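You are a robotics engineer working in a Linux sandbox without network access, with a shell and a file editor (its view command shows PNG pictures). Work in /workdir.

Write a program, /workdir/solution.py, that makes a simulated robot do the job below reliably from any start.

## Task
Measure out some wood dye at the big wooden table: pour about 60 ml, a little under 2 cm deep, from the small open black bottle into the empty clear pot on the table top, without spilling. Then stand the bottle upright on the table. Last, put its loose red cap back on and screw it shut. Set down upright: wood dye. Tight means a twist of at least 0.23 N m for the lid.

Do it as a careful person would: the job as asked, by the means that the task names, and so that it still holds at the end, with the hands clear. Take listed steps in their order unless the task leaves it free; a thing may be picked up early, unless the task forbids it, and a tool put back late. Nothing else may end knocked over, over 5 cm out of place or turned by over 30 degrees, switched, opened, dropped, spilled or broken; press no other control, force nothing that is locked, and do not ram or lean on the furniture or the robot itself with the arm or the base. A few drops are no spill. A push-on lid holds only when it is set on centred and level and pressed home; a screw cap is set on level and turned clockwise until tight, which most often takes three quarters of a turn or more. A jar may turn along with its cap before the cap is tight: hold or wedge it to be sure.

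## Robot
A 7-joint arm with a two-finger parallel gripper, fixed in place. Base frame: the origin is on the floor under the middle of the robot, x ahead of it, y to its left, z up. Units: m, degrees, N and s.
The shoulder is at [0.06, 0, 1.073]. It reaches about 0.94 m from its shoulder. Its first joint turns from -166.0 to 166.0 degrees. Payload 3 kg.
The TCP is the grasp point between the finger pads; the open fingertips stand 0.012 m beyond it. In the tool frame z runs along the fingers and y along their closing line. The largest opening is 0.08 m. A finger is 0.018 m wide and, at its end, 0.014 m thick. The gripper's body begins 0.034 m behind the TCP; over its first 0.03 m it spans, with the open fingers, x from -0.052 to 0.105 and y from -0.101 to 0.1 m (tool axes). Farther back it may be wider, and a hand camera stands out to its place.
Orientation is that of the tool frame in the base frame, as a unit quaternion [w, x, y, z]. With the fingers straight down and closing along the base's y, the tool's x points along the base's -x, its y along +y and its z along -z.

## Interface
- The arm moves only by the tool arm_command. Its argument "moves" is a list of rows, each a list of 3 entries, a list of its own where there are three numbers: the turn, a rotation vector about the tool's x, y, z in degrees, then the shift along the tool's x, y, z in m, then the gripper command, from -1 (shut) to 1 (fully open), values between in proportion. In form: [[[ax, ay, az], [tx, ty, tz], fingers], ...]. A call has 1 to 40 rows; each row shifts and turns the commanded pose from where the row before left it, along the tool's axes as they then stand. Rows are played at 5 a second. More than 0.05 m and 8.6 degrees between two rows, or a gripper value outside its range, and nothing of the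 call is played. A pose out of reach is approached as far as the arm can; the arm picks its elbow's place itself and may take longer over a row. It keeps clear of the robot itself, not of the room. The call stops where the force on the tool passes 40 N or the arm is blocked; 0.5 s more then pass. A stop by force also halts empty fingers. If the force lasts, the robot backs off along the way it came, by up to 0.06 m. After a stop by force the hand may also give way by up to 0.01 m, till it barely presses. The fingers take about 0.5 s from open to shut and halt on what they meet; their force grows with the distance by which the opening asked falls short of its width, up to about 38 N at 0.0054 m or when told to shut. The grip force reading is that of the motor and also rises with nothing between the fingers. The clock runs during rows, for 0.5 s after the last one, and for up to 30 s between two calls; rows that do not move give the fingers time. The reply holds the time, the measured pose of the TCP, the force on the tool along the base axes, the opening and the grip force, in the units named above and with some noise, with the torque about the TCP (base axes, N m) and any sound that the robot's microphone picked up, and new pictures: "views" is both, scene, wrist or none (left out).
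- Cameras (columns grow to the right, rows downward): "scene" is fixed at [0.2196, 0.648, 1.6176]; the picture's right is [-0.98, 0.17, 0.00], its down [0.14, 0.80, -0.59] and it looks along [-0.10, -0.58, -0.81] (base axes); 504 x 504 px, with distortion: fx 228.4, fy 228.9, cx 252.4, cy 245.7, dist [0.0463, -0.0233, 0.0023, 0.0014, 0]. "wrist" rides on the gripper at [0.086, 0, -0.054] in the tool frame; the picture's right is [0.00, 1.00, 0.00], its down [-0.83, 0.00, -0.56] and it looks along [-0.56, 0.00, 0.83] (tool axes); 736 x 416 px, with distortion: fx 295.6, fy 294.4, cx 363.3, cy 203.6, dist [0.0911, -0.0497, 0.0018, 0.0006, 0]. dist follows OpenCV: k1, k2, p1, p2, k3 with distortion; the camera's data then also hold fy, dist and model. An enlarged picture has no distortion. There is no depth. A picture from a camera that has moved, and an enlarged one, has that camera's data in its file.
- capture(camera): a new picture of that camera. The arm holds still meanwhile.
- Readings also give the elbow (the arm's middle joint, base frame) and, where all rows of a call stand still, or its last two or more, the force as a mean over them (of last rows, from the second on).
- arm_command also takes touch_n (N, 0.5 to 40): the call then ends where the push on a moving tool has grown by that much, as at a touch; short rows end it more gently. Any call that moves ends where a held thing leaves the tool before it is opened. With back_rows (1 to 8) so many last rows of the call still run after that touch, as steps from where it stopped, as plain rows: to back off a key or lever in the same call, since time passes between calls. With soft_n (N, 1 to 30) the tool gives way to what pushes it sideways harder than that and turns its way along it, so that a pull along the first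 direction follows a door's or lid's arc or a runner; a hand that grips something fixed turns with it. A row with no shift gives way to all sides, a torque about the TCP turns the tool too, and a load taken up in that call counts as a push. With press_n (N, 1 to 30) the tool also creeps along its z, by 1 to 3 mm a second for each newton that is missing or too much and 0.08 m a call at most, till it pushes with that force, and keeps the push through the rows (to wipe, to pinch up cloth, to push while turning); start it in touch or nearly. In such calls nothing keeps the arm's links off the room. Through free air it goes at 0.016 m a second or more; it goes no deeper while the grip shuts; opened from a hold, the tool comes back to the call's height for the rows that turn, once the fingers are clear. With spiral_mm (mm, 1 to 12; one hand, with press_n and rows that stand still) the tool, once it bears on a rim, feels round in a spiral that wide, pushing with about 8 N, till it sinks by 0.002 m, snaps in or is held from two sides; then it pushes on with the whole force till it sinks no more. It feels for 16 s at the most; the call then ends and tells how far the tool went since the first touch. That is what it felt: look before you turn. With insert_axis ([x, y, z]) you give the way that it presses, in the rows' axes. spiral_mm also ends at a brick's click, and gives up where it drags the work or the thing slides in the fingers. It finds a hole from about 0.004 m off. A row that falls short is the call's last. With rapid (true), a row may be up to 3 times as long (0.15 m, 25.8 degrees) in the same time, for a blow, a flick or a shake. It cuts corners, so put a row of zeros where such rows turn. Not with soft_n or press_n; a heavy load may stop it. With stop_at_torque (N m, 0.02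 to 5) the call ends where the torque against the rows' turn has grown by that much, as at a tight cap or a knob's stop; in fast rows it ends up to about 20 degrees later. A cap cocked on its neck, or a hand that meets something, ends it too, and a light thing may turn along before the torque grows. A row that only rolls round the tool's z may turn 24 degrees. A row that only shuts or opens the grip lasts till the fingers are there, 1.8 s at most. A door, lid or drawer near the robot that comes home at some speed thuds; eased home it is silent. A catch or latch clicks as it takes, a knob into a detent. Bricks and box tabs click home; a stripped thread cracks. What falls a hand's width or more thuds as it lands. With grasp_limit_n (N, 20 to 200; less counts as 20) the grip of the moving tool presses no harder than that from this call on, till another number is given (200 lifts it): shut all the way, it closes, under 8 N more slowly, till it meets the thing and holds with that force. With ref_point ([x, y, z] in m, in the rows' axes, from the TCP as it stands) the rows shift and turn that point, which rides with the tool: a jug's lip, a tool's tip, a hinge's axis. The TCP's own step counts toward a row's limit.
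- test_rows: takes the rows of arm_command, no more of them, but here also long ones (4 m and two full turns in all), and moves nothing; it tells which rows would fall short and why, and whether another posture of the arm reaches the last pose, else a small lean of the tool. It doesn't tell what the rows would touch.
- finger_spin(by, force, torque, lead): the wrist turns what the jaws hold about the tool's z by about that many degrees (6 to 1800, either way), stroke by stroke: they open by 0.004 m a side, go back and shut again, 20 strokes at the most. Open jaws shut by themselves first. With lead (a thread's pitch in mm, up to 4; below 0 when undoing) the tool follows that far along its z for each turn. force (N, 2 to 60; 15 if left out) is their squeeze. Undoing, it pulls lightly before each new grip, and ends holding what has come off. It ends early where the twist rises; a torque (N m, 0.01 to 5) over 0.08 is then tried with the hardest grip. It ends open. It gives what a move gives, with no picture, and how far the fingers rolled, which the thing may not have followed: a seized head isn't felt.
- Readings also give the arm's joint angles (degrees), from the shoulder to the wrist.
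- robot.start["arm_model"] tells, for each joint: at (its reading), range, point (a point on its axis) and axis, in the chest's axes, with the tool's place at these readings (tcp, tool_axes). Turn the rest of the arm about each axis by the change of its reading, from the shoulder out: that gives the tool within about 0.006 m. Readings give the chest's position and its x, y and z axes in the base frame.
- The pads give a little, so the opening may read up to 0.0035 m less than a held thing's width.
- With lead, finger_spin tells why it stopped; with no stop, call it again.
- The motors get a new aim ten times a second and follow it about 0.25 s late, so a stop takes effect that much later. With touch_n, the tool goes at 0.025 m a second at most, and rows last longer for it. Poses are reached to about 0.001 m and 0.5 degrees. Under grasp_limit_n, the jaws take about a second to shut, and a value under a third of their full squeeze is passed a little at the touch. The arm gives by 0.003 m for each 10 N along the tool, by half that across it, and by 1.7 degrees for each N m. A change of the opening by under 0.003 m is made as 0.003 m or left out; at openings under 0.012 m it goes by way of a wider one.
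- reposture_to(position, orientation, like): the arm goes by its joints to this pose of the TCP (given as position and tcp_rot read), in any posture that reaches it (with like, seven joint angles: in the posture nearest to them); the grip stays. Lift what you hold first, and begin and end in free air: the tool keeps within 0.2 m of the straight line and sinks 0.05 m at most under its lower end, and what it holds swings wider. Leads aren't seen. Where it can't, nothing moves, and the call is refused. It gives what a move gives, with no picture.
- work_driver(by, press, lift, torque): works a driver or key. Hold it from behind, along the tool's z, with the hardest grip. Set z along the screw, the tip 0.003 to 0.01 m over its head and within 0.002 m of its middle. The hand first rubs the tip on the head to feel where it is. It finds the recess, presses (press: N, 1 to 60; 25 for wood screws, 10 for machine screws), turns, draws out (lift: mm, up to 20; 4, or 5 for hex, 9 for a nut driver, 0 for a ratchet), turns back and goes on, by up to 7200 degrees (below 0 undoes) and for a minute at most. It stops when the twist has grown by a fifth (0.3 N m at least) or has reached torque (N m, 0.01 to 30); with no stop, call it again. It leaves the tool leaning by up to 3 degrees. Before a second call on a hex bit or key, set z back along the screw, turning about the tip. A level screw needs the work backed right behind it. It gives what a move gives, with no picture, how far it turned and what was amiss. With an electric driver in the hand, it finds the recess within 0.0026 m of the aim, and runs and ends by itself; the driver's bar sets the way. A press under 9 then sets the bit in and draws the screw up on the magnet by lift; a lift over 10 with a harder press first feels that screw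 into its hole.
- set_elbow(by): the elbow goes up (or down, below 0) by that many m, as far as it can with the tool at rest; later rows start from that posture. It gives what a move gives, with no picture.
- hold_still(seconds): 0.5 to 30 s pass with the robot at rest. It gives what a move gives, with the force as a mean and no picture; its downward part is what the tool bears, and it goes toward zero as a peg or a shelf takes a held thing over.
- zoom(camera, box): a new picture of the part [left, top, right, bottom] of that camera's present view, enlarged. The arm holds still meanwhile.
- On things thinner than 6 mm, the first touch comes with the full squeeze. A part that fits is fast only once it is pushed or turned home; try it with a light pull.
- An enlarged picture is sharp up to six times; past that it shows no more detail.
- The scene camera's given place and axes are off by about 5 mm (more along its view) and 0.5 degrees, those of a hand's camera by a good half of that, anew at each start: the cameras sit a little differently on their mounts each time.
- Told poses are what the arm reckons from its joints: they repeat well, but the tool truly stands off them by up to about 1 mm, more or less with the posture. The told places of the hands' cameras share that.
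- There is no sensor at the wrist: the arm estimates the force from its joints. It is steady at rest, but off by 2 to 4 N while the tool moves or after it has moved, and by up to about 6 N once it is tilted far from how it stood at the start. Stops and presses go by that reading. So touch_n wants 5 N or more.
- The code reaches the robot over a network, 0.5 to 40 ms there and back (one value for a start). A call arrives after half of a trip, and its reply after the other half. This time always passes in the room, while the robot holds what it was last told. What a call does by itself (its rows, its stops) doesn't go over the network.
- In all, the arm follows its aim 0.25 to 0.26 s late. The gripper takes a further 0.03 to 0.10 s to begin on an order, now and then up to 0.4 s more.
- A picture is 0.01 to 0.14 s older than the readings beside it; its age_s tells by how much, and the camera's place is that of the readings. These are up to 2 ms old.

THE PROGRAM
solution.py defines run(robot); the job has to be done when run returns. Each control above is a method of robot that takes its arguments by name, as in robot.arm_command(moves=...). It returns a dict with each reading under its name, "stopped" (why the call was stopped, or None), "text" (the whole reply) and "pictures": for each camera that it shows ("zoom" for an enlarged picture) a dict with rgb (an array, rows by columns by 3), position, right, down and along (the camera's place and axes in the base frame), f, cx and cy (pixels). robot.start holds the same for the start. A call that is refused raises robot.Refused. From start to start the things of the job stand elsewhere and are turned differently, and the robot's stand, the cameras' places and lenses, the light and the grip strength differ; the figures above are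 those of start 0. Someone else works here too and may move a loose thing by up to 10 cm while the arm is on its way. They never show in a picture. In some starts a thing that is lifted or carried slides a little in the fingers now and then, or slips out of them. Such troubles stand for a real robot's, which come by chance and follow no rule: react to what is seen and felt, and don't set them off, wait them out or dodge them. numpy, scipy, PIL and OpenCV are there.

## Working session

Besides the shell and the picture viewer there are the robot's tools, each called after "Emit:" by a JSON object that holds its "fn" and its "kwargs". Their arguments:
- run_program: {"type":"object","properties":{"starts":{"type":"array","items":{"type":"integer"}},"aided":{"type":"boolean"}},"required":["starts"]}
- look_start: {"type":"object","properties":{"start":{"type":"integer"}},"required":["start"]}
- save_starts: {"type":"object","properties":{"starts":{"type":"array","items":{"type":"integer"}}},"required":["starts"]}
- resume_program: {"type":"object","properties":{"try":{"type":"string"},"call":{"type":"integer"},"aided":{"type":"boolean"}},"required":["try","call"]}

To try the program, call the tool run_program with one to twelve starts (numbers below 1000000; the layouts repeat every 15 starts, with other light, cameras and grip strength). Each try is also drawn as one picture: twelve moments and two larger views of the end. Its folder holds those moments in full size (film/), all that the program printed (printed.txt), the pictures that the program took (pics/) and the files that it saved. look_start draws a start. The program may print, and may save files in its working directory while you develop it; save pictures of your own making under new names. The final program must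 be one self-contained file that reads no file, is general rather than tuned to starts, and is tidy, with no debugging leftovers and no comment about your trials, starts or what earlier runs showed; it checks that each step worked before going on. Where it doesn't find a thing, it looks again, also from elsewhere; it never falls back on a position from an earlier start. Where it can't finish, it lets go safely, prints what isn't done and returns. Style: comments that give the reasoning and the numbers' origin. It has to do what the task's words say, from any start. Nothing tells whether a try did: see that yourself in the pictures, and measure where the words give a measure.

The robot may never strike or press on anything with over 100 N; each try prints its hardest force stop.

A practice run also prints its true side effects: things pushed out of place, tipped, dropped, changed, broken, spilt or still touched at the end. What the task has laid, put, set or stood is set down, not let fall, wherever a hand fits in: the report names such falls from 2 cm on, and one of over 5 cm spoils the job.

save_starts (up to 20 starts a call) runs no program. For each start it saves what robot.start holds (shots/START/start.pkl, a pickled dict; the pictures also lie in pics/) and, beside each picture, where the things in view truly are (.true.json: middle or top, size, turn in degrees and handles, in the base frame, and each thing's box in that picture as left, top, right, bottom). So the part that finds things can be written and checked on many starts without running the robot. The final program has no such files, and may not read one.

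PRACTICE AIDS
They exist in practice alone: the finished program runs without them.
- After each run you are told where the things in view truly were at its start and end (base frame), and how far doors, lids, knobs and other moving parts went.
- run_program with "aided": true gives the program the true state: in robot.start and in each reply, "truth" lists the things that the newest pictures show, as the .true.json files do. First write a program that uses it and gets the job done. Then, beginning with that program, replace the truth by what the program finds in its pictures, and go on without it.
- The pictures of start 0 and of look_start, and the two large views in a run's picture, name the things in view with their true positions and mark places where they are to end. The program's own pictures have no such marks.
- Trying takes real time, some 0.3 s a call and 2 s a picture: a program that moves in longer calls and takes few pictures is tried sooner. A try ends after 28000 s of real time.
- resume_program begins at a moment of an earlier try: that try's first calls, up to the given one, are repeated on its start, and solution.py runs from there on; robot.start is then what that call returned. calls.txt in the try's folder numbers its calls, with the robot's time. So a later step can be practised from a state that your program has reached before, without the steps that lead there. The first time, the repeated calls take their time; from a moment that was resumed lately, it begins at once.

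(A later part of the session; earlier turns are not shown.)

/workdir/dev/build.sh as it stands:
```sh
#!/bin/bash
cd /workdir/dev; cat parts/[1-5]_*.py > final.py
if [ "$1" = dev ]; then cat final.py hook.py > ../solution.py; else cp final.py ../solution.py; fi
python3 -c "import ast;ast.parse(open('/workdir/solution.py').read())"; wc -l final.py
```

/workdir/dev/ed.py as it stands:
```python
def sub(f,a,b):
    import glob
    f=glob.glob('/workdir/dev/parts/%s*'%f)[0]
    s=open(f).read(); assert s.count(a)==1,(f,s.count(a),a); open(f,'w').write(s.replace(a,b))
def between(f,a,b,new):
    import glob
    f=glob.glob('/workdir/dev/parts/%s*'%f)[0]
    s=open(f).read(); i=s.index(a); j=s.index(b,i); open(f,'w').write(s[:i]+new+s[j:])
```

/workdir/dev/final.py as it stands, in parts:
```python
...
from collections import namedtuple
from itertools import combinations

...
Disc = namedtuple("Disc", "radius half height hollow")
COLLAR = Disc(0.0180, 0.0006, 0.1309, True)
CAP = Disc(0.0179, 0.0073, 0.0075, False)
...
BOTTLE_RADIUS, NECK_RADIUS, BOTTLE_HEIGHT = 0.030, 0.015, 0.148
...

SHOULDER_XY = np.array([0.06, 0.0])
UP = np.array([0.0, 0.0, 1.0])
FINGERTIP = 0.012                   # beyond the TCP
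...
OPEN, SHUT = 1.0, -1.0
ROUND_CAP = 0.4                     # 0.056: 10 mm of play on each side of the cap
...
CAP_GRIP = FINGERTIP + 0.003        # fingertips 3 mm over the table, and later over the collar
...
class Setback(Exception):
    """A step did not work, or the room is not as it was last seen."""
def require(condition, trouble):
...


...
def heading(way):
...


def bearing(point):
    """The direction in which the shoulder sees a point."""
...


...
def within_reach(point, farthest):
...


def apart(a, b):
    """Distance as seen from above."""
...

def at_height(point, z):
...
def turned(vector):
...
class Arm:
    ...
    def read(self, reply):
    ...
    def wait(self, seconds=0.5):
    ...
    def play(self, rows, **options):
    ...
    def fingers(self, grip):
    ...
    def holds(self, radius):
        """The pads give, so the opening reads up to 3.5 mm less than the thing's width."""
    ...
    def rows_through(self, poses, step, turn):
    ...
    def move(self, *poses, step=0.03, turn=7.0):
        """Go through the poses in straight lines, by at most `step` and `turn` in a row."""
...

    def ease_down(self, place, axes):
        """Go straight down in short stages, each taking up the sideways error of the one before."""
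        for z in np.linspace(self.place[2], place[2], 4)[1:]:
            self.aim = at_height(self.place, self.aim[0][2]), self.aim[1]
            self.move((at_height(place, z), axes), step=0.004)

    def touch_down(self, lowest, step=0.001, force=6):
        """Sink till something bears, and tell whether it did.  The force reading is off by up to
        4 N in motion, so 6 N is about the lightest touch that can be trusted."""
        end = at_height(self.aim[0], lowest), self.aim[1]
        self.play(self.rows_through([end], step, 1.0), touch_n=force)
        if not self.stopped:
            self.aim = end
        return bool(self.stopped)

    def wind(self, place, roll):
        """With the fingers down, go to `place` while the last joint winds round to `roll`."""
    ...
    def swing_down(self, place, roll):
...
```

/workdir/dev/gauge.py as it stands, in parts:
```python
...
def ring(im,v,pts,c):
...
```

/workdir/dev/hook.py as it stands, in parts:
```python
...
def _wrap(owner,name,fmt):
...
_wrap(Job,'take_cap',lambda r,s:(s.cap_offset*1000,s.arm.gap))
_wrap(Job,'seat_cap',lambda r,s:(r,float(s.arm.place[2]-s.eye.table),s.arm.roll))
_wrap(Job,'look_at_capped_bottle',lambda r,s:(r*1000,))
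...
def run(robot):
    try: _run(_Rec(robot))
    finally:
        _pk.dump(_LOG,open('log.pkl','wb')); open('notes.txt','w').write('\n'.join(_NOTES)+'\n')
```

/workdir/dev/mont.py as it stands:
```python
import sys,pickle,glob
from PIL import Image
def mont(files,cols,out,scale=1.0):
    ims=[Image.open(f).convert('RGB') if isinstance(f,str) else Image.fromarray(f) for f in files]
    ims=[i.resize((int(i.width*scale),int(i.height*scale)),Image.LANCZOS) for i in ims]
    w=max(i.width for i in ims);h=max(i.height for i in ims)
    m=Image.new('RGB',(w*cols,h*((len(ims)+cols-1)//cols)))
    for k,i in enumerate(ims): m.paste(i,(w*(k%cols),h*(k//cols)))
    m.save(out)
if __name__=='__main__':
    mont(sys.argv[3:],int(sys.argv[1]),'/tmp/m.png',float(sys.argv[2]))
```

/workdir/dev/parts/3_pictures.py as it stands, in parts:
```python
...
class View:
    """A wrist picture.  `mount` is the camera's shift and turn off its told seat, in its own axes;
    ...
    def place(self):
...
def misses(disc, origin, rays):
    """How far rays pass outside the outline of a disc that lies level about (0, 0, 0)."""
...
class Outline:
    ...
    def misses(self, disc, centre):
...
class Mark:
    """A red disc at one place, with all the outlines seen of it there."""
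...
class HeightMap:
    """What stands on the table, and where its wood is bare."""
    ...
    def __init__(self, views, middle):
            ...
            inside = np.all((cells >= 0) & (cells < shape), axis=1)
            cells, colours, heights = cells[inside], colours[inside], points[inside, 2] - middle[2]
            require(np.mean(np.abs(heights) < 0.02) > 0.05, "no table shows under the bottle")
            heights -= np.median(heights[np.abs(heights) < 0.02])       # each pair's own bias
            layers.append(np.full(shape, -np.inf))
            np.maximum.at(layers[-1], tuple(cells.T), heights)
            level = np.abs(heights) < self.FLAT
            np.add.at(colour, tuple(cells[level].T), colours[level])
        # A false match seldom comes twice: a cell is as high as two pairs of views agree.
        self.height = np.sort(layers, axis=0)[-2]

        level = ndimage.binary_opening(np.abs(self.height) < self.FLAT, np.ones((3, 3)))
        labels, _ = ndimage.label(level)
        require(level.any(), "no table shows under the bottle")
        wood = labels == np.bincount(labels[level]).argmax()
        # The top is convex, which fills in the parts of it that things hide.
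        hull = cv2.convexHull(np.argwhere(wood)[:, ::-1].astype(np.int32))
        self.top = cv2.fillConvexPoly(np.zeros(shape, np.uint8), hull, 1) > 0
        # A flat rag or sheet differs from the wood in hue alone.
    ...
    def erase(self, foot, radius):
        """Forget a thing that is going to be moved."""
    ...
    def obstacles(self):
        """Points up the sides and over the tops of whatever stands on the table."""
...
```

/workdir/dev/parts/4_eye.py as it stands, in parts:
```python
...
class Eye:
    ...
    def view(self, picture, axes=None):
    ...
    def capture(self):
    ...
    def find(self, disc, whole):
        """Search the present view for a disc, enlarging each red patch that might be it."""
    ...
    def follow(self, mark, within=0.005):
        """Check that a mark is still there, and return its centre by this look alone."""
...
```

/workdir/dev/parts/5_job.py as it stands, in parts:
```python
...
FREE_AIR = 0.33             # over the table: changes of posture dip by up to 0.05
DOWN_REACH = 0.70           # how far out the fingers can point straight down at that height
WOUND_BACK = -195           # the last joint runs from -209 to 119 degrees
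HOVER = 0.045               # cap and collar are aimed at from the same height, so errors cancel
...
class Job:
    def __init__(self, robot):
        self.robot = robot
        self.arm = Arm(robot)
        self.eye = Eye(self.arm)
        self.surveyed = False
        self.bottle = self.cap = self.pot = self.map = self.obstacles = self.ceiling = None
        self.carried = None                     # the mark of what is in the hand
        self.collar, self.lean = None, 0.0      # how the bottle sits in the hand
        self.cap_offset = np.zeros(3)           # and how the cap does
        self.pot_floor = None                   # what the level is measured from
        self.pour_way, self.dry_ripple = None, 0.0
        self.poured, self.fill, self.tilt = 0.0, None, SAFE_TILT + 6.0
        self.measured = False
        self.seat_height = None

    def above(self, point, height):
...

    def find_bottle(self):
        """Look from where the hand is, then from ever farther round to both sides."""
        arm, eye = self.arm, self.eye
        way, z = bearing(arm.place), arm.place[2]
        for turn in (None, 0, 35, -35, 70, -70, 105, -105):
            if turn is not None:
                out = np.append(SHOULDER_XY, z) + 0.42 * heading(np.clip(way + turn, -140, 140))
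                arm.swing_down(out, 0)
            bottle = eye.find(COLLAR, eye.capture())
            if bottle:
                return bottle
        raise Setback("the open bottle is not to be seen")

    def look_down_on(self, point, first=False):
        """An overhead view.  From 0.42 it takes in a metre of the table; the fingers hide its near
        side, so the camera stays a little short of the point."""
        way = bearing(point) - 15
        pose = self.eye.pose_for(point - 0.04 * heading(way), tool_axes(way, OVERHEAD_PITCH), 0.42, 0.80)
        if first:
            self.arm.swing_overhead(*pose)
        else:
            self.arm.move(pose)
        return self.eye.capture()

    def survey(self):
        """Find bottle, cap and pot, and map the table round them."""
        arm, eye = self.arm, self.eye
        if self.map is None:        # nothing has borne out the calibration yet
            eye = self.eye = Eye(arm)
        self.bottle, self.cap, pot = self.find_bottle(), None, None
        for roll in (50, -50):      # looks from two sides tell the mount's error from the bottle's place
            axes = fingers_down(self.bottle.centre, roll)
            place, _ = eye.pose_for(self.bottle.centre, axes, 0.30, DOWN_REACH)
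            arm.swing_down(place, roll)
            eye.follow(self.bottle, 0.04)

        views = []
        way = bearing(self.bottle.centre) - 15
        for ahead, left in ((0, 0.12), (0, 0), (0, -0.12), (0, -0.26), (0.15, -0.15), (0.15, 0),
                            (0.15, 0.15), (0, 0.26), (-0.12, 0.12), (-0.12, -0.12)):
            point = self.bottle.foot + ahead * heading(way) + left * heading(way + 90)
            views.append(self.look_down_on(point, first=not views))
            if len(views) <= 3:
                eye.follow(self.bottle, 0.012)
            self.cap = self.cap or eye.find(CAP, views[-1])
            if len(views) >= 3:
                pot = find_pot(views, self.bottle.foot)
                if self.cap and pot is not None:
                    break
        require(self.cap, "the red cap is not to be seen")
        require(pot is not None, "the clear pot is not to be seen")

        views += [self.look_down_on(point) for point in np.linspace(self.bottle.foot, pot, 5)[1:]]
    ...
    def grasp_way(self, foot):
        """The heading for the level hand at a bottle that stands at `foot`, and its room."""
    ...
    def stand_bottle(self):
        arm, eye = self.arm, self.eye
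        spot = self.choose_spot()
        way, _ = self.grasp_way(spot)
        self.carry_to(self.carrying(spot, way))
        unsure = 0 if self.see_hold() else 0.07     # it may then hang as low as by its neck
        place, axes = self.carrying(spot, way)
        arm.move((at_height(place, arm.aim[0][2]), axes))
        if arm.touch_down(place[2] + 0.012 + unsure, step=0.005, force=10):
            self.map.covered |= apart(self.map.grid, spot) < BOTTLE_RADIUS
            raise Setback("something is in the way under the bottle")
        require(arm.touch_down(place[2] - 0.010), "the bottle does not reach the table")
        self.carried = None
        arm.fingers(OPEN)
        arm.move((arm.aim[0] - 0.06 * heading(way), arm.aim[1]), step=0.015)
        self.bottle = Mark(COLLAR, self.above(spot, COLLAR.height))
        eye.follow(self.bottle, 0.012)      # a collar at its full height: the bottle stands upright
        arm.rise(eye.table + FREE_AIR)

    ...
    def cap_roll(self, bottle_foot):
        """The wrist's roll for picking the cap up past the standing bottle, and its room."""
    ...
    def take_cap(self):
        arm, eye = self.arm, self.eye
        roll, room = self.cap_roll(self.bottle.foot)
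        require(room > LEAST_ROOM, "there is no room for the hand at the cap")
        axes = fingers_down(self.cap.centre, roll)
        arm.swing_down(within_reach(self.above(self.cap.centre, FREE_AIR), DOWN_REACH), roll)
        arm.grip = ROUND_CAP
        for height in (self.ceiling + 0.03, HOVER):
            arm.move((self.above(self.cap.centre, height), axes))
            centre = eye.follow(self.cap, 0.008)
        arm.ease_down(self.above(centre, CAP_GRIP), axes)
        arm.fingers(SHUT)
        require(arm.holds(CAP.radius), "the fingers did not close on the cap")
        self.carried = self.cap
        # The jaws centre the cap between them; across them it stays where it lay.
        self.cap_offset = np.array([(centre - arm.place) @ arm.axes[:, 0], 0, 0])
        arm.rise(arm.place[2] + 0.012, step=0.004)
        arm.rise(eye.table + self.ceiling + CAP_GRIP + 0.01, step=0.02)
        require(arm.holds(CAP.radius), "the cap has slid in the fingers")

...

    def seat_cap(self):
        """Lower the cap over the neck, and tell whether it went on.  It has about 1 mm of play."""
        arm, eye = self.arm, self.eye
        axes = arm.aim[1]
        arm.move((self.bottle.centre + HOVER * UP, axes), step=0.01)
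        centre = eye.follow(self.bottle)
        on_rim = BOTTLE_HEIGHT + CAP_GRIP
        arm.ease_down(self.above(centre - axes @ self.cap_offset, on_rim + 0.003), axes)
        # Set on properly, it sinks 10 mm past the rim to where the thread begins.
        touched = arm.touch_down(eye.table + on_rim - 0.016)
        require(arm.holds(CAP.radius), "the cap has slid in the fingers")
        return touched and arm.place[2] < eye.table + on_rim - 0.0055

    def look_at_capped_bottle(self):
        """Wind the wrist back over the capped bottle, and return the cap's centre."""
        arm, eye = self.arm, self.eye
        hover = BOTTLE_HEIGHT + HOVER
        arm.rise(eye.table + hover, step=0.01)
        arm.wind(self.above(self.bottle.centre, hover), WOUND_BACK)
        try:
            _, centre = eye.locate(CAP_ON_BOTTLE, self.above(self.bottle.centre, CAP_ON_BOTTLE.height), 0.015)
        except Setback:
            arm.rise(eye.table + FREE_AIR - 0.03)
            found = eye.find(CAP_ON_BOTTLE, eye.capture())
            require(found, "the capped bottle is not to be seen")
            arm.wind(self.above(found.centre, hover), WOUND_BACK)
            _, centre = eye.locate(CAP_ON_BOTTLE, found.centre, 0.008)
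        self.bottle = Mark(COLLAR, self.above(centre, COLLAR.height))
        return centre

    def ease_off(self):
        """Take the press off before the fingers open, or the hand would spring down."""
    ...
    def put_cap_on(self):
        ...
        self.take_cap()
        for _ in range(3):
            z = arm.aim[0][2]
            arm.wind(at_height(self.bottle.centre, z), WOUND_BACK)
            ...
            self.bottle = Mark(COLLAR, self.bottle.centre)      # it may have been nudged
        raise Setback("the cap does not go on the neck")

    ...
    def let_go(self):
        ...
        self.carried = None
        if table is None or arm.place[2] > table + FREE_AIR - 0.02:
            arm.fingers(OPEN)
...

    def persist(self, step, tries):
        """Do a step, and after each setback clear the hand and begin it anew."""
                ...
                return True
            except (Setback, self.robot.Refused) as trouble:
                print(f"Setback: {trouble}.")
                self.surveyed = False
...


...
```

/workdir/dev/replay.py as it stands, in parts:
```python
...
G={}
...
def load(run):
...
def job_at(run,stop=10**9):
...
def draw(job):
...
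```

```bash
cd /workdir; cat > /tmp/e.py <<'E'
exec(open('/workdir/dev/ed.py').read())
between('2','    def ease_down','    def touch_down','''    def ease_down(self, place, axes):
        """Go down to a pose, pausing 3 mm short of it to take up the arm's sideways error."""
        self.move((place + 0.003 * UP, axes), step=0.004)
        self.wait()
        self.aim = at_height(self.place, self.aim[0][2]), self.aim[1]
        self.move((place, axes), step=0.001)

    def withdraw(self, place, step):
        """Go towards a place as far as the arm can."""
        self.play(self.rows_through([(place, self.aim[1])], step, 1.0))
        self.aim = self.place, self.axes

''')
sub('1','''SHOULDER_XY = np.array([0.06, 0.0])
''','''SHOULDER_XY, SHOULDER_Z = np.array([0.06, 0.0]), 1.073
''')
between('5','    def find_bottle','    def look_down_on','''    def find_bottle(self):
        """Look from where the hand is, then from a ring of places round the robot, nearest first.
        Each look takes in some 70 degrees of that ring."""
        arm, eye = self.arm, self.eye
        bottle = eye.find(COLLAR, eye.capture())
        for way in sorted(range(-50, 111, 40), key=lambda way: abs(way - bearing(arm.place))):
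            if not bottle:
                with suppress(self.robot.Refused):
                    arm.swing_down(np.append(SHOULDER_XY, SHOULDER_Z + 0.23) + 0.5 * heading(way), 0)
                    bottle = eye.find(COLLAR, eye.capture())
        require(bottle, "the open bottle is not to be seen")
        return bottle

''')
sub('1','from itertools import','from contextlib import suppress\nfrom itertools import')
sub('5','''            arm.swing_down(place, roll)
            eye.follow(self.bottle, 0.04)
''','''            arm.swing_down(at_height(place, max(place[2], SHOULDER_Z + 0.12)), roll)   # one look may err
            eye.follow(self.bottle, 0.04)
''')
sub('5','''                eye.follow(self.bottle, 0.012)
            self.cap =''','''                with suppress(Setback):     # a finger or a taller thing may hide it from here
                    eye.follow(self.bottle, 0.012)
            self.cap =''')
sub('5','eye.follow(self.bottle, 0.012)      # a collar at','eye.follow(self.bottle, 0.016)      # a collar at')
between('5','    def seat_cap','    def look_at_capped','''    def seat_cap(self, shift):
        """Lower the cap over the neck, and tell whether it went on.  It has about 1 mm of play."""
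        arm, eye = self.arm, self.eye
        axes = arm.aim[1]
        arm.move((self.bottle.centre + HOVER * UP, axes), step=0.01)
        centre = eye.follow(self.bottle)
        on_rim = BOTTLE_HEIGHT + CAP_GRIP
        arm.ease_down(self.above(centre - axes[:, 0] * (self.cap_offset + shift), on_rim + 0.003), axes)
        # Set on properly, it sinks 10 mm past the rim to where the thread begins.
        touched = arm.touch_down(eye.table + on_rim - 0.016)
        require(arm.holds(CAP.radius), "the cap has slid in the fingers")
        return touched and arm.place[2] < eye.table + on_rim - 0.0055

''')
sub('5','''np.array([(centre - arm.place) @ arm.axes[:, 0], 0, 0])''','''(centre - arm.place) @ arm.axes[:, 0]''')
sub('5','self.cap_offset = np.zeros(3)           #','self.cap_offset = 0.0                   #')
between('5','        for _ in range(3):\n            z = arm.aim','        raise Setback("the cap does not go','''        arm.wind(at_height(self.bottle.centre, arm.aim[0][2]), WOUND_BACK)
        eye.follow(self.bottle, 0.008)
        # The jaws centre the cap between them, so a miss lies across them: try to both sides.
        for shift in (0, 0.001, -0.001, 0, 0.002, -0.002):
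            if self.seat_cap(shift):
                self.carried, self.seat_height = None, arm.place[2]
                return
            print("The cap stood on the rim.")
            self.bottle = Mark(COLLAR, self.bottle.centre)      # it may have been nudged
''')
between('5','        if table is None or arm.place','    def persist','''        if self.ceiling is not None and arm.place[2] < table + FREE_AIR - 0.02:
            self.ease_off()
            if arm.grip == SHUT:
                arm.fingers(OPEN if arm.axes[2, 2] > -0.9 else ROUND_CAP)
            arm.withdraw(arm.place - 0.04 * arm.axes[:, 2], step=0.01)
            arm.withdraw(at_height(arm.place, max(arm.place[2], table + self.ceiling + 0.03)), step=0.02)
            arm.withdraw(within_reach(self.above(arm.place, FREE_AIR), DOWN_REACH), step=0.03)
            require(arm.place[2] > table + self.ceiling, "the hand does not come clear")
        arm.fingers(OPEN)

''')
sub('5','''            except (Setback, self.robot.Refused) as trouble:
''','''            # The last three come of a picture that leaves nothing to reckon with.
            except (Setback, self.robot.Refused, ValueError, IndexError, cv2.error) as trouble:
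''')
s=open('/workdir/dev/hook.py').read()
s=s.replace("_wrap(Job,'seat_cap',lambda r,s:(r,","""def _snap(s):
    _AIM.append(dict(call=len(_LOG)-1,mount=s.eye.mount.copy(),table=s.eye.table,offset=s.cap_offset,marks=[dict(cap=m.disc is CAP,centre=m.centre,outs=[dict(place=o.view.told_place,axes=o.view.told_axes,rays=o.own_rays) for o in m.outlines]) for m in s.eye.marks]))
_AIM=[]
_wrap(Job,'seat_cap',lambda r,s,sh:_snap(s) or (r,""").replace("_pk.dump(_LOG,","_pk.dump(_AIM,open('aim.pkl','wb')); _pk.dump(_LOG,")
open('/workdir/dev/hook.py','w').write(s)
E
python3 /tmp/e.py; dev/build.sh dev
```

```text
1266 final.py
```

Emit:
{"fn": "run_program", "kwargs": {"starts": [3,8,14,1,2,4,5,6], "aided": true}}

```text
start 3: the program ran to its end; ended at 433 s after 315 calls; force stops 2, the hardest at 41 N; side effects: none; picture: runs/026_start3/film.png
truly, at the start (base frame, m): wood dye bottle middle [0.458, 0.477, 0.944], turned -177.0 degrees; odds pot middle [0.61, 0.265, 0.912], turned -18.0 degrees; main table top [0.896, 0.423, 0.87], turned -45.0 degrees
truly, at the end (base frame, m): wood dye bottle middle [0.45, 0.506, 0.944], turned -11.0 degrees; odds pot middle [0.61, 0.265, 0.912], turned -18.0 degrees; main table top [0.896, 0.423, 0.87], turned -45.0 degrees; lid middle [0.45, 0.506, 1.014], turned -44.0 degrees; release spray can middle [0.58, 0.439, 0.945], turned -165.0 degrees; work cap middle [0.525, 0.805, 1.076]; rag middle [0.597, 0.609, 0.892], its own corners [[0.659, 0.553, 0.871], [0.535, 0.515, 0.871], [0.535, 0.612, 0.878], [0.684, 0.611, 0.877]], 23% lying open; rag middle [0.416, 0.699, 0.895], its own corners [[0.447, 0.665, 0.871], [0.314, 0.646, 0.878], [0.378, 0.633, 0.924], [0.539, 0.688, 0.876]], 16%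 lying open; rag middle [0.284, 0.633, 0.872], its own corners [[0.235, 0.734, 0.871], [0.174, 0.646, 0.871], [0.338, 0.535, 0.871], [0.386, 0.628, 0.871]], 100% lying open; bench vice jaw middle [0.488, 0.872, 1.006], slid to 0.0 (shut -0.014, open 0.036)
truly, parts that move: bench vice jaw slides from -14 (shut) to 36 (open) mm: 0 at the start, 0 to 0 on the way, 0 at the end; bench vice screw turns from -1260 (shut) to 3240 (open) degrees: 0 at the start, 0 to 0 on the way, 0 at the end
Setback: what the hand held slipped out.
The pot holds 62 ml.
Done.

start 8: the program ran to its end; ended at 439 s after 326 calls; force stops 3, the hardest at 42 N; side effects: none; picture: runs/026_start8/film.png
truly, at the start (base frame, m): wood dye bottle middle [0.438, 0.502, 0.944], turned -17.0 degrees; odds pot middle [0.645, 0.26, 0.912], turned 121.0 degrees; main table top [0.896, 0.423, 0.87], turned -45.0 degrees
truly, at the end (base frame, m): wood dye bottle middle [0.445, 0.513, 0.944], turned 86.0 degrees; odds pot middle [0.645, 0.26, 0.912], turned 121.0 degrees; main table top [0.896, 0.423, 0.87], turned -45.0 degrees; lid middle [0.445, 0.513, 1.014], turned -109.0 degrees; release spray can middle [0.58, 0.439, 0.945], turned -165.0 degrees; work cap middle [0.525, 0.805, 1.076]; rag middle [0.597, 0.609, 0.892], its own corners [[0.659, 0.553, 0.871], [0.535, 0.515, 0.871], [0.535, 0.612, 0.878], [0.684, 0.611, 0.877]], 23% lying open; rag middle [0.416, 0.699, 0.895], its own corners [[0.447, 0.665, 0.871], [0.314, 0.646, 0.878], [0.378, 0.633, 0.924], [0.539, 0.688, 0.876]], 16% lying open; rag middle [0.284, 0.633, 0.872], its own corners [[0.235, 0.734, 0.871], [0.174, 0.646, 0.871], [0.338, 0.535, 0.871], [0.386, 0.628, 0.871]], 100%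 lying open; bench vice jaw middle [0.488, 0.872, 1.006], slid to 0.0 (shut -0.014, open 0.036)
truly, parts that move: bench vice jaw slides from -14 (shut) to 36 (open) mm: 0 at the start, 0 to 0 on the way, 0 at the end; bench vice screw turns from -1260 (shut) to 3240 (open) degrees: 0 at the start, 0 to 0 on the way, 0 at the end
Setback: there is no room for the hand at the bottle.
The pot holds 57 ml.
Done.

start 14: the program ran to its end; ended at 474 s after 366 calls; force stops 2, the hardest at 41 N; side effects: none; picture: runs/026_start14/film.png
truly, at the start (base frame, m): wood dye bottle middle [0.486, 0.504, 0.944], turned -122.0 degrees; odds pot middle [0.66, 0.232, 0.912], turned -1.0 degrees; main table top [0.896, 0.423, 0.87], turned -45.0 degrees; brass plate middle [0.757, 0.177, 0.873], turned -50.0 degrees
truly, at the end (base frame, m): wood dye bottle middle [0.488, 0.512, 0.944], turned 80.0 degrees; odds pot middle [0.66, 0.232, 0.912], turned -1.0 degrees; main table top [0.896, 0.423, 0.87], turned -45.0 degrees; lid middle [0.488, 0.512, 1.014], turned -7.0 degrees; release spray can middle [0.58, 0.439, 0.945], turned -165.0 degrees; work cap middle [0.525, 0.805, 1.076]; rag middle [0.597, 0.609, 0.892], its own corners [[0.659, 0.553, 0.871], [0.535, 0.515, 0.871], [0.535, 0.612, 0.878], [0.684, 0.611, 0.877]], 23% lying open; rag middle [0.416, 0.699, 0.895], its own corners [[0.447, 0.665, 0.871], [0.314, 0.646, 0.878], [0.378, 0.633, 0.924], [0.539, 0.688, 0.876]], 16% lying open; rag middle [0.284, 0.633, 0.872], its own corners [[0.235, 0.734, 0.871], [0.174, 0.646, 0.871], [0.338, 0.535, 0.871], [0.386, 0.628, 0.871]], 100% lying open; round file middle [0.817, 0.534, 0.884], turned -50.0 degrees; sanding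 block middle [0.785, 0.417, 0.886], turned -40.0 degrees
truly, parts that move: bench vice jaw slides from -14 (shut) to 36 (open) mm: 0 at the start, 0 to 0 on the way, 0 at the end
Setback: there is no room for the hand at the bottle.
The pot holds 57 ml.
Setback: there is no room for the hand at the cap.
Done.

start 1: the program ran to its end; ended at 362 s after 241 calls; force stops 2, the hardest at 42 N; side effects: none; picture: runs/026_start1/film.png
truly, at the start (base frame, m): wood dye bottle middle [0.419, 0.495, 0.944], turned -177.0 degrees; odds pot middle [0.618, 0.26, 0.912], turned 33.0 degrees; main table top [0.861, 0.458, 0.87], turned -45.0 degrees; release spray can middle [0.544, 0.474, 0.945], turned -165.0 degrees; lid middle [0.46, 0.431, 0.878], turned -135.0 degrees; brass plate middle [0.721, 0.212, 0.873], turned -50.0 degrees; rusty steel bar middle [0.714, 0.346, 0.876], turned -65.0 degrees
truly, at the end (base frame, m): wood dye bottle middle [0.401, 0.526, 0.944], turned -2.0 degrees; odds pot middle [0.618, 0.26, 0.912], turned 33.0 degrees; main table top [0.861, 0.458, 0.87], turned -45.0 degrees; lid middle [0.401, 0.526, 1.014], turned 43.0 degrees; release spray can middle [0.544, 0.474, 0.945], turned -165.0 degrees; work cap middle [0.49, 0.841, 1.076]; rag middle [0.562, 0.644, 0.892], its own corners [[0.623, 0.589, 0.871], [0.5, 0.551, 0.871], [0.5, 0.647, 0.878], [0.649, 0.646, 0.877]], 23% lying open; rag middle [0.38, 0.734, 0.895], its own corners [[0.411, 0.7, 0.871], [0.279, 0.681, 0.878], [0.342, 0.668, 0.924], [0.504, 0.723, 0.876]], 16% lying open; rag middle [0.249, 0.668, 0.872], its own corners [[0.2, 0.77, 0.871], [0.139, 0.681, 0.871], [0.302, 0.571, 0.871], [0.35, 0.664, 0.871]], 100%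 lying open; bench vice jaw middle [0.453, 0.907, 1.006], slid to 0.0 (shut -0.014, open 0.036)
truly, parts that move: bench vice jaw slides from -14 (shut) to 36 (open) mm: 0 at the start, 0 to 0 on the way, 0 at the end
The pot holds 62 ml.
Done.

start 2: the program ran to its end; ended at 371 s after 252 calls; force stops 2, the hardest at 40 N; side effects: none; picture: runs/026_start2/film.png
truly, at the start (base frame, m): wood dye bottle middle [0.517, 0.538, 0.944], turned -65.0 degrees; odds pot middle [0.675, 0.302, 0.912], turned -172.0 degrees; main table top [0.932, 0.458, 0.87], turned -45.0 degrees; rag middle [0.32, 0.668, 0.872], its own corners [[0.27, 0.77, 0.871], [0.209, 0.681, 0.871], [0.373, 0.571, 0.871], [0.421, 0.664, 0.871]], 100% lying open
truly, at the end (base frame, m): wood dye bottle middle [0.519, 0.534, 0.944], turned 137.0 degrees; odds pot middle [0.675, 0.302, 0.912], turned -172.0 degrees; main table top [0.932, 0.458, 0.87], turned -45.0 degrees; lid middle [0.519, 0.534, 1.014], turned -7.0 degrees; release spray can middle [0.615, 0.474, 0.945], turned -165.0 degrees; work cap middle [0.56, 0.841, 1.076]; rag middle [0.633, 0.644, 0.892], its own corners [[0.694, 0.589, 0.871], [0.57, 0.551, 0.871], [0.57, 0.648, 0.878], [0.719, 0.646, 0.877]], 23% lying open; rag middle [0.451, 0.734, 0.895], its own corners [[0.482, 0.701, 0.871], [0.349, 0.681, 0.878], [0.413, 0.668, 0.924], [0.574, 0.723, 0.876]], 16% lying open; rag middle [0.32, 0.668, 0.872], its own corners [[0.27, 0.77, 0.871], [0.209, 0.681, 0.871], [0.373, 0.571, 0.871], [0.421, 0.664, 0.871]], 100% lying open; round file middle [0.852, 0.569, 0.884], turned -50.0 degrees; sanding block middle [0.82, 0.453, 0.886], turned -40.0 degrees
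truly, parts that move: bench vice jaw slides from -14 (shut) to 36 (open) mm: 0 at the start, 0 to 0 on the way, 0 at the end; bench vice screw turns from -1260 (shut) to 3240 (open) degrees: 0 at the start, 0 to 0 on the way, 0 at the end
The pot holds 64 ml.
Done.

start 4: the program ran to its end; ended at 448 s after 324 calls; force stops 2, the hardest at 42 N; side effects: none; picture: runs/026_start4/film.png
truly, at the start (base frame, m): wood dye bottle middle [0.426, 0.376, 0.944], turned 113.0 degrees; odds pot middle [0.623, 0.202, 0.912], turned -12.0 degrees; main table top [0.896, 0.352, 0.87], turned -45.0 degrees; lid middle [0.495, 0.325, 0.878], turned -135.0 degrees; release spray can middle [0.58, 0.368, 0.945], turned -165.0 degrees
truly, at the end (base frame, m): wood dye bottle middle [0.402, 0.409, 0.944], turned -39.0 degrees; odds pot middle [0.623, 0.202, 0.912], turned -12.0 degrees; main table top [0.896, 0.352, 0.87], turned -45.0 degrees; lid middle [0.402, 0.409, 1.014], turned 57.0 degrees; release spray can middle [0.58, 0.368, 0.945], turned -165.0 degrees; work cap middle [0.525, 0.735, 1.076]; rag middle [0.416, 0.628, 0.895], its own corners [[0.447, 0.594, 0.871], [0.314, 0.575, 0.878], [0.378, 0.562, 0.924], [0.539, 0.617, 0.876]], 16% lying open; rag middle [0.285, 0.562, 0.872], its own corners [[0.235, 0.663, 0.871], [0.174, 0.575, 0.871], [0.338, 0.465, 0.871], [0.386, 0.558, 0.871]], 100% lying open; rag middle [0.597, 0.538, 0.892], its own corners [[0.659, 0.483, 0.871], [0.535, 0.444, 0.871], [0.535, 0.541, 0.878], [0.684, 0.54, 0.877]], 23% lying open; bench vice jaw middle [0.489, 0.801, 1.006], slid to 0.0 (shut -0.014, open 0.036)
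truly, parts that move: bench vice jaw slides from -14 (shut) to 36 (open) mm: 0 at the start, 0 to 0 on the way, 0 at the end
Setback: the bottle has slid in the fingers.
The pot holds 58 ml.
Done.

start 5: the program ran to its end; ended at 371 s after 251 calls; force stops 2, the hardest at 42 N; side effects: none; picture: runs/026_start5/film.png
truly, at the start (base frame, m): wood dye bottle middle [0.434, 0.451, 0.944], turned 23.0 degrees; odds pot middle [0.616, 0.261, 0.912], turned -37.0 degrees; main table top [0.896, 0.423, 0.87], turned -45.0 degrees; lid middle [0.495, 0.396, 0.878], turned -135.0 degrees; release spray can middle [0.58, 0.439, 0.945], turned -165.0 degrees
truly, at the end (base frame, m): wood dye bottle middle [0.424, 0.473, 0.944], turned -152.0 degrees; odds pot middle [0.616, 0.261, 0.912], turned -37.0 degrees; main table top [0.896, 0.423, 0.87], turned -45.0 degrees; lid middle [0.424, 0.473, 1.014], turned 40.0 degrees; release spray can middle [0.58, 0.439, 0.945], turned -165.0 degrees; work cap middle [0.525, 0.805, 1.076]; rag middle [0.597, 0.609, 0.892], its own corners [[0.659, 0.553, 0.871], [0.535, 0.515, 0.871], [0.535, 0.612, 0.878], [0.684, 0.611, 0.877]], 23% lying open; rag middle [0.416, 0.699, 0.895], its own corners [[0.447, 0.665, 0.871], [0.314, 0.646, 0.878], [0.378, 0.633, 0.924], [0.539, 0.688, 0.876]], 16% lying open; rag middle [0.284, 0.633, 0.872], its own corners [[0.235, 0.734, 0.871], [0.174, 0.646, 0.871], [0.338, 0.535, 0.871], [0.386, 0.628, 0.871]], 100% lying open
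truly, parts that move: bench vice jaw slides from -14 (shut) to 36 (open) mm: 0 at the start, 0 to 0 on the way, 0 at the end
The pot holds 61 ml.
Done.

start 6: the program ran to its end; ended at 381 s after 256 calls; force stops 2, the hardest at 41 N; side effects: none; picture: runs/026_start6/film.png
truly, at the start (base frame, m): wood dye bottle middle [0.385, 0.489, 0.944], turned -164.0 degrees; odds pot middle [0.61, 0.272, 0.912], turned -38.0 degrees; main table top [0.896, 0.422, 0.87], turned -45.0 degrees; rag middle [0.285, 0.633, 0.872], its own corners [[0.235, 0.734, 0.871], [0.174, 0.646, 0.871], [0.338, 0.535, 0.871], [0.386, 0.628, 0.871]], 100% lying open; rag middle [0.416, 0.699, 0.895], its own corners [[0.447, 0.665, 0.871], [0.314, 0.646, 0.878], [0.378, 0.633, 0.924], [0.539, 0.688, 0.876]], 16% lying open; lid middle [0.495, 0.396, 0.878], turned -135.0 degrees; release spray can middle [0.58, 0.438, 0.945], turned -165.0 degrees; work cap middle [0.525, 0.805, 1.076]
truly, at the end (base frame, m): wood dye bottle middle [0.387, 0.495, 0.944], turned 25.0 degrees; odds pot middle [0.61, 0.272, 0.912], turned -38.0 degrees; main table top [0.896, 0.422, 0.87], turned -45.0 degrees; lid middle [0.387, 0.495, 1.014], turned 26.0 degrees; release spray can middle [0.58, 0.438, 0.945], turned -165.0 degrees; work cap middle [0.525, 0.805, 1.076]; rag middle [0.416, 0.699, 0.895], its own corners [[0.447, 0.665, 0.871], [0.314, 0.646, 0.878], [0.378, 0.633, 0.924], [0.539, 0.688, 0.876]], 16% lying open; rag middle [0.285, 0.633, 0.872], its own corners [[0.235, 0.734, 0.871], [0.174, 0.646, 0.871], [0.338, 0.535, 0.871], [0.386, 0.628, 0.871]], 100% lying open; rag middle [0.597, 0.608, 0.892], its own corners [[0.659, 0.553, 0.871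], [0.535, 0.515, 0.871], [0.535, 0.612, 0.878], [0.684, 0.611, 0.877]], 23% lying open; bench vice jaw middle [0.489, 0.872, 1.006], slid to 0.0 (shut -0.014, open 0.036)
truly, parts that move: bench vice jaw slides from -14 (shut) to 36 (open) mm: 0 at the start, 0 to 0 on the way, 0 at the end
The pot holds 61 ml.
The cap stood on the rim.
Done.
```

```bash
cd /workdir; python3 dev/ev.py 026; for s in 8 14; do echo == $s; grep -n "survey\|SETBACK\|choose" runs/026_start$s/notes.txt | cut -c1-170; done
```

```text
026_start1 | ml 21.0@81.27/81.15 62.2@85.22/85.14 | rip 2.7 3.0 12.7 max 5.2 | seat 0.1538 | total [246, 258, 259] | twist 0.15 0.16
026_start2 | ml 18.3@85.41/85.4 63.6@90.07/90.34 | rip 1.8 2.0 10.0 max 2.0 | seat 0.1528 | total [244, 257, 257] | twist 0.14 0.19
026_start3 | ml 16.2@80.96/81.05 61.5@85.59/85.61 | rip 2.8 3.2 7.7 max 3.3 | seat 0.1532 | total [245, 257, 258] | twist 0.15 0.13 | #61 move SETBACK what the hand held slipped out
026_start4 | ml 28.6@81.55/81.57 57.9@84.9/84.88 | rip 2.0 2.2 10.8 max 2.2 | seat 0.156 | total [246, 259, 259] | twist 0.19 0.12
026_start5 | ml 39.7@85.74/85.72 60.8@88.1/88.14 | rip 2.5 5.6 11.8 max 5.6 | seat 0.1534 | total [245, 258, 259] | twist 0.12 0.14
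026_start6 | ml 20.3@85.53/85.25 60.8@89.67/89.55 | rip 3.2 3.0 15.0 max 3.2 | seat 0.1627 0.1531 | total [243, 258, 258] | twist 0.16 0.10
026_start8 | ml 24.4@85.15/84.93 57.2@88.87/88.73 | rip 3.1 3.5 10.4 max 3.5 | seat 0.1544 | total [246, 258, 258, 259] | twist 0.09 -0.01 0.14
026_start14 | ml 34.8@85.38/85.35 56.5@88.22/88.04 | rip 1.8 2.7 10.9 max 3.9 | seat 0.1535 | total [245, 258, 257] | twist 0.15 0.17 | #249 take_cap SETBACK there is no room for the hand at the cap
== 8
11:#62 survey pot [645.3 260.7 870.2] ceiling 0.1812
20:#105 survey pot [645.2 260.9 870.1] ceiling 0.1802
71:#238 choose_spot [441.9 501.6 870.2] from [438.5 502.3 870.2] -35 0.04142 (-25, np.float64(0.012450643257388969))
== 14
11:#60 survey pot [661.1 231.3 869.1] ceiling 0.1798
20:#104 survey pot [660.6 231.6 869. ] ceiling 0.2145
71:#236 choose_spot [485.9 504.  869.7] from [485.9 504.  869.7] -28 0.02396 (-25, np.float64(0.00024092005434359076))
76:#249 take_cap SETBACK there is no room for the hand at the cap
86:#303 survey pot [661.1 231.6 869.7] ceiling 0.1806
```

```bash
cd /workdir; cat > /tmp/s.py <<'E'
exec(open('/workdir/dev/replay.py').read())
ims=[];keep={}
old=G['HeightMap'].__init__; got=[]
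def init(s,views,mid): got.append(([dict(rgb=v.rgb,focal=v.focal,centre=v.centre,dist=v.dist,told_place=v.told_place,told_axes=v.told_axes,mount=v.mount.copy(),size=v.size) for v in views],mid)); old(s,views,mid)
G['HeightMap'].__init__=init
for run,i in (('026_start8',62),('026_start14',60),('026_start14',104)):
    job=job_at(run,i); print(job.end); ims.append(draw(job)[150:650,150:650]); keep[run,i]=(got[-1],job.bottle.foot,job.cap.foot,job.pot)
pickle.dump(keep,open('/tmp/maps.pkl','wb'))
mont(ims,3,'/tmp/m.png',1)
E
python3 /tmp/s.py
```

```text
Setback: there is no room for the hand at the bottle.
(63, 'arm_command')
Setback: there is no room for the hand at the bottle.
(61, 'arm_command')
Setback: there is no room for the hand at the bottle.
(105, 'reposture_to')
```

View /tmp/m.png

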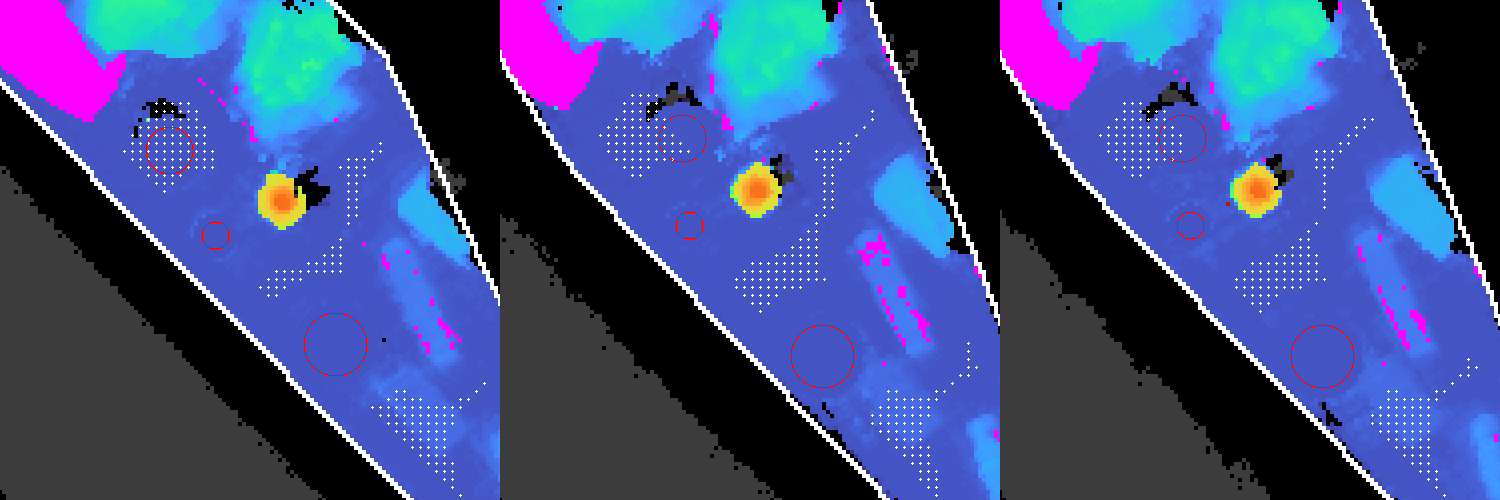

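```bash
cd /workdir; cat > /tmp/s.py <<'E'
exec(open('/workdir/dev/replay.py').read())
keep=pickle.load(open('/tmp/maps.pkl','rb'))
class E: pass
for k,((vs,mid),b,c,p) in keep.items():
    V=[]
    for d in vs: v=View.__new__(View); v.__dict__.update(d); V.append(v)
    m=HeightMap(V,mid); raw=m.height.copy()
    for rank in (None,-3,-4):
        m.height=raw.copy() if rank is None else np.minimum(raw,ndimage.rank_filter(raw,rank,size=3))
        m.erase(b,0.045); m.erase(c,0.028); m.erase(p,0.052)
        j=Job.__new__(Job); j.obstacles=m.obstacles(); j.pot=p; j.eye=E(); j.eye.table=mid[2]; j.cap=Mark(CAP,c+0.0075*UP)
        hi=(m.height>0.02)&(apart(m.grid,b)<0.075)
        print(k,rank,'grasp %.4f'%j.grasp_way(b)[1],'cap %.4f'%j.cap_roll(b)[1],'max %.3f'%m.height[apart(m.grid,c)<0.2].max(),[(tuple(np.rint((g-b)[:2]*1000).astype(int).tolist()),round(float(h),3)) for g,h in zip(m.grid[hi],m.height[hi])][:6])
E
python3 /tmp/s.py
```

```text
('026_start8', 62) None grasp 0.0006 cap 0.0110 max 0.151 [((-27, 39), 0.067)]
('026_start8', 62) -3 grasp 0.0398 cap 0.0110 max 0.151 []
('026_start8', 62) -4 grasp 0.0398 cap 0.0110 max 0.150 []
('026_start14', 60) None grasp 0.0023 cap 0.0112 max 0.150 [((48, -26), 0.021), ((48, -21), 0.022), ((68, -1), 0.023), ((73, -1), 0.026), ((68, 4), 0.025), ((73, 4), 0.03)]
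('026_start14', 60) -3 grasp 0.0267 cap 0.0112 max 0.150 [((68, -1), 0.023), ((73, -1), 0.026), ((68, 4), 0.025), ((73, 4), 0.028), ((68, 9), 0.023), ((73, 9), 0.025)]
('026_start14', 60) -4 grasp 0.0273 cap 0.0112 max 0.149 [((68, -1), 0.023), ((73, -1), 0.025), ((68, 4), 0.025), ((73, 4), 0.026), ((68, 9), 0.023), ((73, 9), 0.025)]
('026_start14', 104) None grasp 0.0235 cap 0.0003 max 0.184 [((67, -1), 0.027), ((72, -1), 0.031), ((67, 4), 0.027), ((72, 4), 0.031), ((67, 9), 0.022), ((72, 9), 0.028)]
('026_start14', 104) -3 grasp 0.0235 cap 0.0100 max 0.151 [((67, -1), 0.027), ((72, -1), 0.031), ((67, 4), 0.027), ((72, 4), 0.031), ((67, 9), 0.022), ((72, 9), 0.028)]
('026_start14', 104) -4 grasp 0.0239 cap 0.0100 max 0.151 [((67, -1), 0.027), ((72, -1), 0.031), ((67, 4), 0.027), ((72, 4), 0.031), ((67, 9), 0.022), ((72, 9), 0.028)]
```

```bash
cd /workdir; python3 - <<'E'
exec(open('/workdir/dev/ed.py').read())
sub('3','''        # A false match seldom comes twice: a cell is as high as two pairs of views agree.
        self.height = np.sort(layers, axis=0)[-2]
''','''        # A false match seldom comes twice, and then in a cell or two: a height counts where two
        # pairs of views agree on it, and four neighbouring cells.
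        agreed = np.sort(layers, axis=0)[-2]
        self.height = np.minimum(agreed, ndimage.rank_filter(agreed, -4, size=3))
''')
E
cat > dev/aim.py <<'E'
exec(open('/workdir/dev/replay.py').read())
import os
def T(L,i,name):
    if isinstance(L[i][2],str): return None
    for t in L[i][2].get('truth',[]):
        if t['name']==name and (name!='lid' or abs(t['size'][0]-0.036)<0.001): return t
R=lambda r:Rotation.from_quat(np.roll(r['tcp_rot'],-1)).as_matrix()
def gather(run):
    d,L=load(run); N=open(d+'/notes.txt').read().splitlines()
    idx=lambda k:[(int(n.split()[0][1:]),n.split(k,1)[1]) for n in N if n.split()[1]==k and 'SETBACK' not in n]
    if not idx('seat_cap') or not os.path.exists(d+'/aim.pkl'): return None
    j=idx('seat_cap')[0][0]; i=[a for a,_ in idx('take_cap') if a<j][-1]
    if not T(L,i,'lid'): return None
    D=lambda ks:np.mean([np.array(T(L,k,'lid')['centre'])-L[k][2]['position'] for k in ks if 'position' in L[k][2] and T(L,k,'lid')],0)
    d1,d2=D([i-1,i]),D(range(i+1,j)); R1,R2=R(L[i][2]),R(L[j-1][2])
    x=np.linalg.lstsq(np.block([[R1[:2,:2],np.eye(2)],[R2[:2,:2],np.eye(2)]]),np.r_[d1[:2],d2[:2]],rcond=None)[0]
    return dict(pickle.load(open(d+'/aim.pkl','rb'))[0],run=run,off=x[:2],e=x[2:],d2=d2,R1=R1,R2=R2,grip=np.array(L[i-2][2]['position']),land=np.array(L[j][2]['position']),bottle=np.array(T(L,j-1,'wood dye bottle')['centre']),ok=idx('seat_cap')[0][1].split()[0])
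def solve(g,cap,col):
    M=[(cap if m['cap'] else col,m) for m in g['marks']]
    def mis(o,disc,c,mount): return misses(disc,o['place']+o['axes']@mount[:3]-c,o['rays']@(o['axes']@turned(mount[3:])).T)
    def res(x):
        P=[x[:3]/3,x[3:6]/6]
        for (disc,m),xy in zip(M,x[7:].reshape(-1,2)): P+=[mis(o,disc,at_height(xy,x[6]+disc.height),x[:6]) for o in m['outs']]
        return np.concatenate(P)
    r=least_squares(res,np.concatenate([g['mount'],[g['table']]]+[m['centre'][:2] for _,m in M]),loss='soft_l1',f_scale=0.0003,x_scale=0.001); x=r.x
    last=lambda iscap:[(d,m) for d,m in M if m['cap']==iscap][-1]
    out=[]
    for d,m in (last(True),last(False)):
        out.append(at_height(least_squares(lambda xy:mis(m['outs'][-1],d,at_height(xy,x[6]+d.height),x[:6]),m['centre'][:2],loss='soft_l1',f_scale=0.0002,x_scale=0.001).x,0))
    ecap=(g['off']-((out[0]-g['grip'])@g['R1'])[:2]*[1,0]); ecol=((out[1]-at_height(g['bottle'][:2]-g['e'],0))@g['R2'])[:2]
    return ecap*1000,ecol*1000,(x[6]-0.87)*1000,np.sqrt(np.mean(r.fun**2))*1000,((g['land']-out[1])@g['R2'])[:2]*1000+[g['offset']*1000,0]
if __name__=='__main__':
    GG=[g for g in (gather(d.split('/')[-1]) for d in sorted(glob.glob('/workdir/runs/'+sys.argv[1]))) if g]
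    np.set_printoptions(precision=2)
    for g in GG: a=solve(g,CAP,COLLAR); print(g['run'],g['ok'],'cap',a[0],'collar',a[1],'net',a[0]+a[1],'table %.1f'%a[2],'land',a[4])
    for cap in (CAP,Disc(0.0179,0.0077,0.0079,False),Disc(0.0179,0.0073,0.008,False),Disc(0.0177,0.0077,0.008,False),Disc(0.0177,0.0073,0.008,False),Disc(0.018,0.0075,0.0082,False)):
        A=[solve(g,cap,COLLAR) for g in GG]; net=np.array([a[0]+a[1] for a in A])
        print(cap[:3],'net',net.mean(0),net.std(0),'table %.2f %.2f'%(np.mean([a[2] for a in A]),np.std([a[2] for a in A])),'rms %.4f'%np.mean([a[3] for a in A]))
E
python3 dev/aim.py '026_*'
```

```text
026_start1 True cap [ 3.36 -0.16] collar [-0.06  0.09] net [ 3.29 -0.07] table 0.1 land [2.42 4.76]
026_start14 True cap [0.42 0.08] collar [-0.38 -0.06] net [0.05 0.02] table 0.1 land [-0.98  1.95]
026_start2 True cap [3.48 0.11] collar [-0.22 -0.23] net [ 3.27 -0.12] table -0.5 land [3.18 7.13]
026_start3 True cap [-3.06 -0.07] collar [0.29 0.8 ] net [-2.77  0.74] table 0.3 land [-0.85  1.43]
026_start4 True cap [ 2.06 -0.41] collar [ 0.16 -0.73] net [ 2.23 -1.14] table 0.1 land [ 3.42 -0.54]
026_start5 True cap [-1.2 -0.1] collar [0.06 0.06] net [-1.13 -0.04] table 0.7 land [-2.49  2.56]
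026_start6 False cap [1.62 0.02] collar [-0.3  -0.64] net [ 1.32 -0.62] table -0.8 land [-4.2   1.56]
026_start8 True cap [1.46 0.05] collar [ 0.46 -0.2 ] net [ 1.92 -0.16] table 0.0 land [-0.28  0.34]
(0.0179, 0.0073, 0.0075) net [ 1.02 -0.17] [2.02 0.5 ] table -0.01 0.43 rms 0.2141
(0.0179, 0.0077, 0.0079) net [ 0.71 -0.17] [2.01 0.49] table -0.07 0.45 rms 0.2200
(0.0179, 0.0073, 0.008) net [ 0.63 -0.17] [2.01 0.5 ] table -0.07 0.44 rms 0.2083
(0.0177, 0.0077, 0.008) net [ 0.54 -0.17] [2.02 0.5 ] table -0.09 0.44 rms 0.2145
(0.0177, 0.0073, 0.008) net [ 0.5  -0.18] [2.  0.5] table -0.07 0.44 rms 0.2210
(0.018, 0.0075, 0.0082) net [ 0.55 -0.17] [2.   0.49] table -0.10 0.46 rms 0.2263
```

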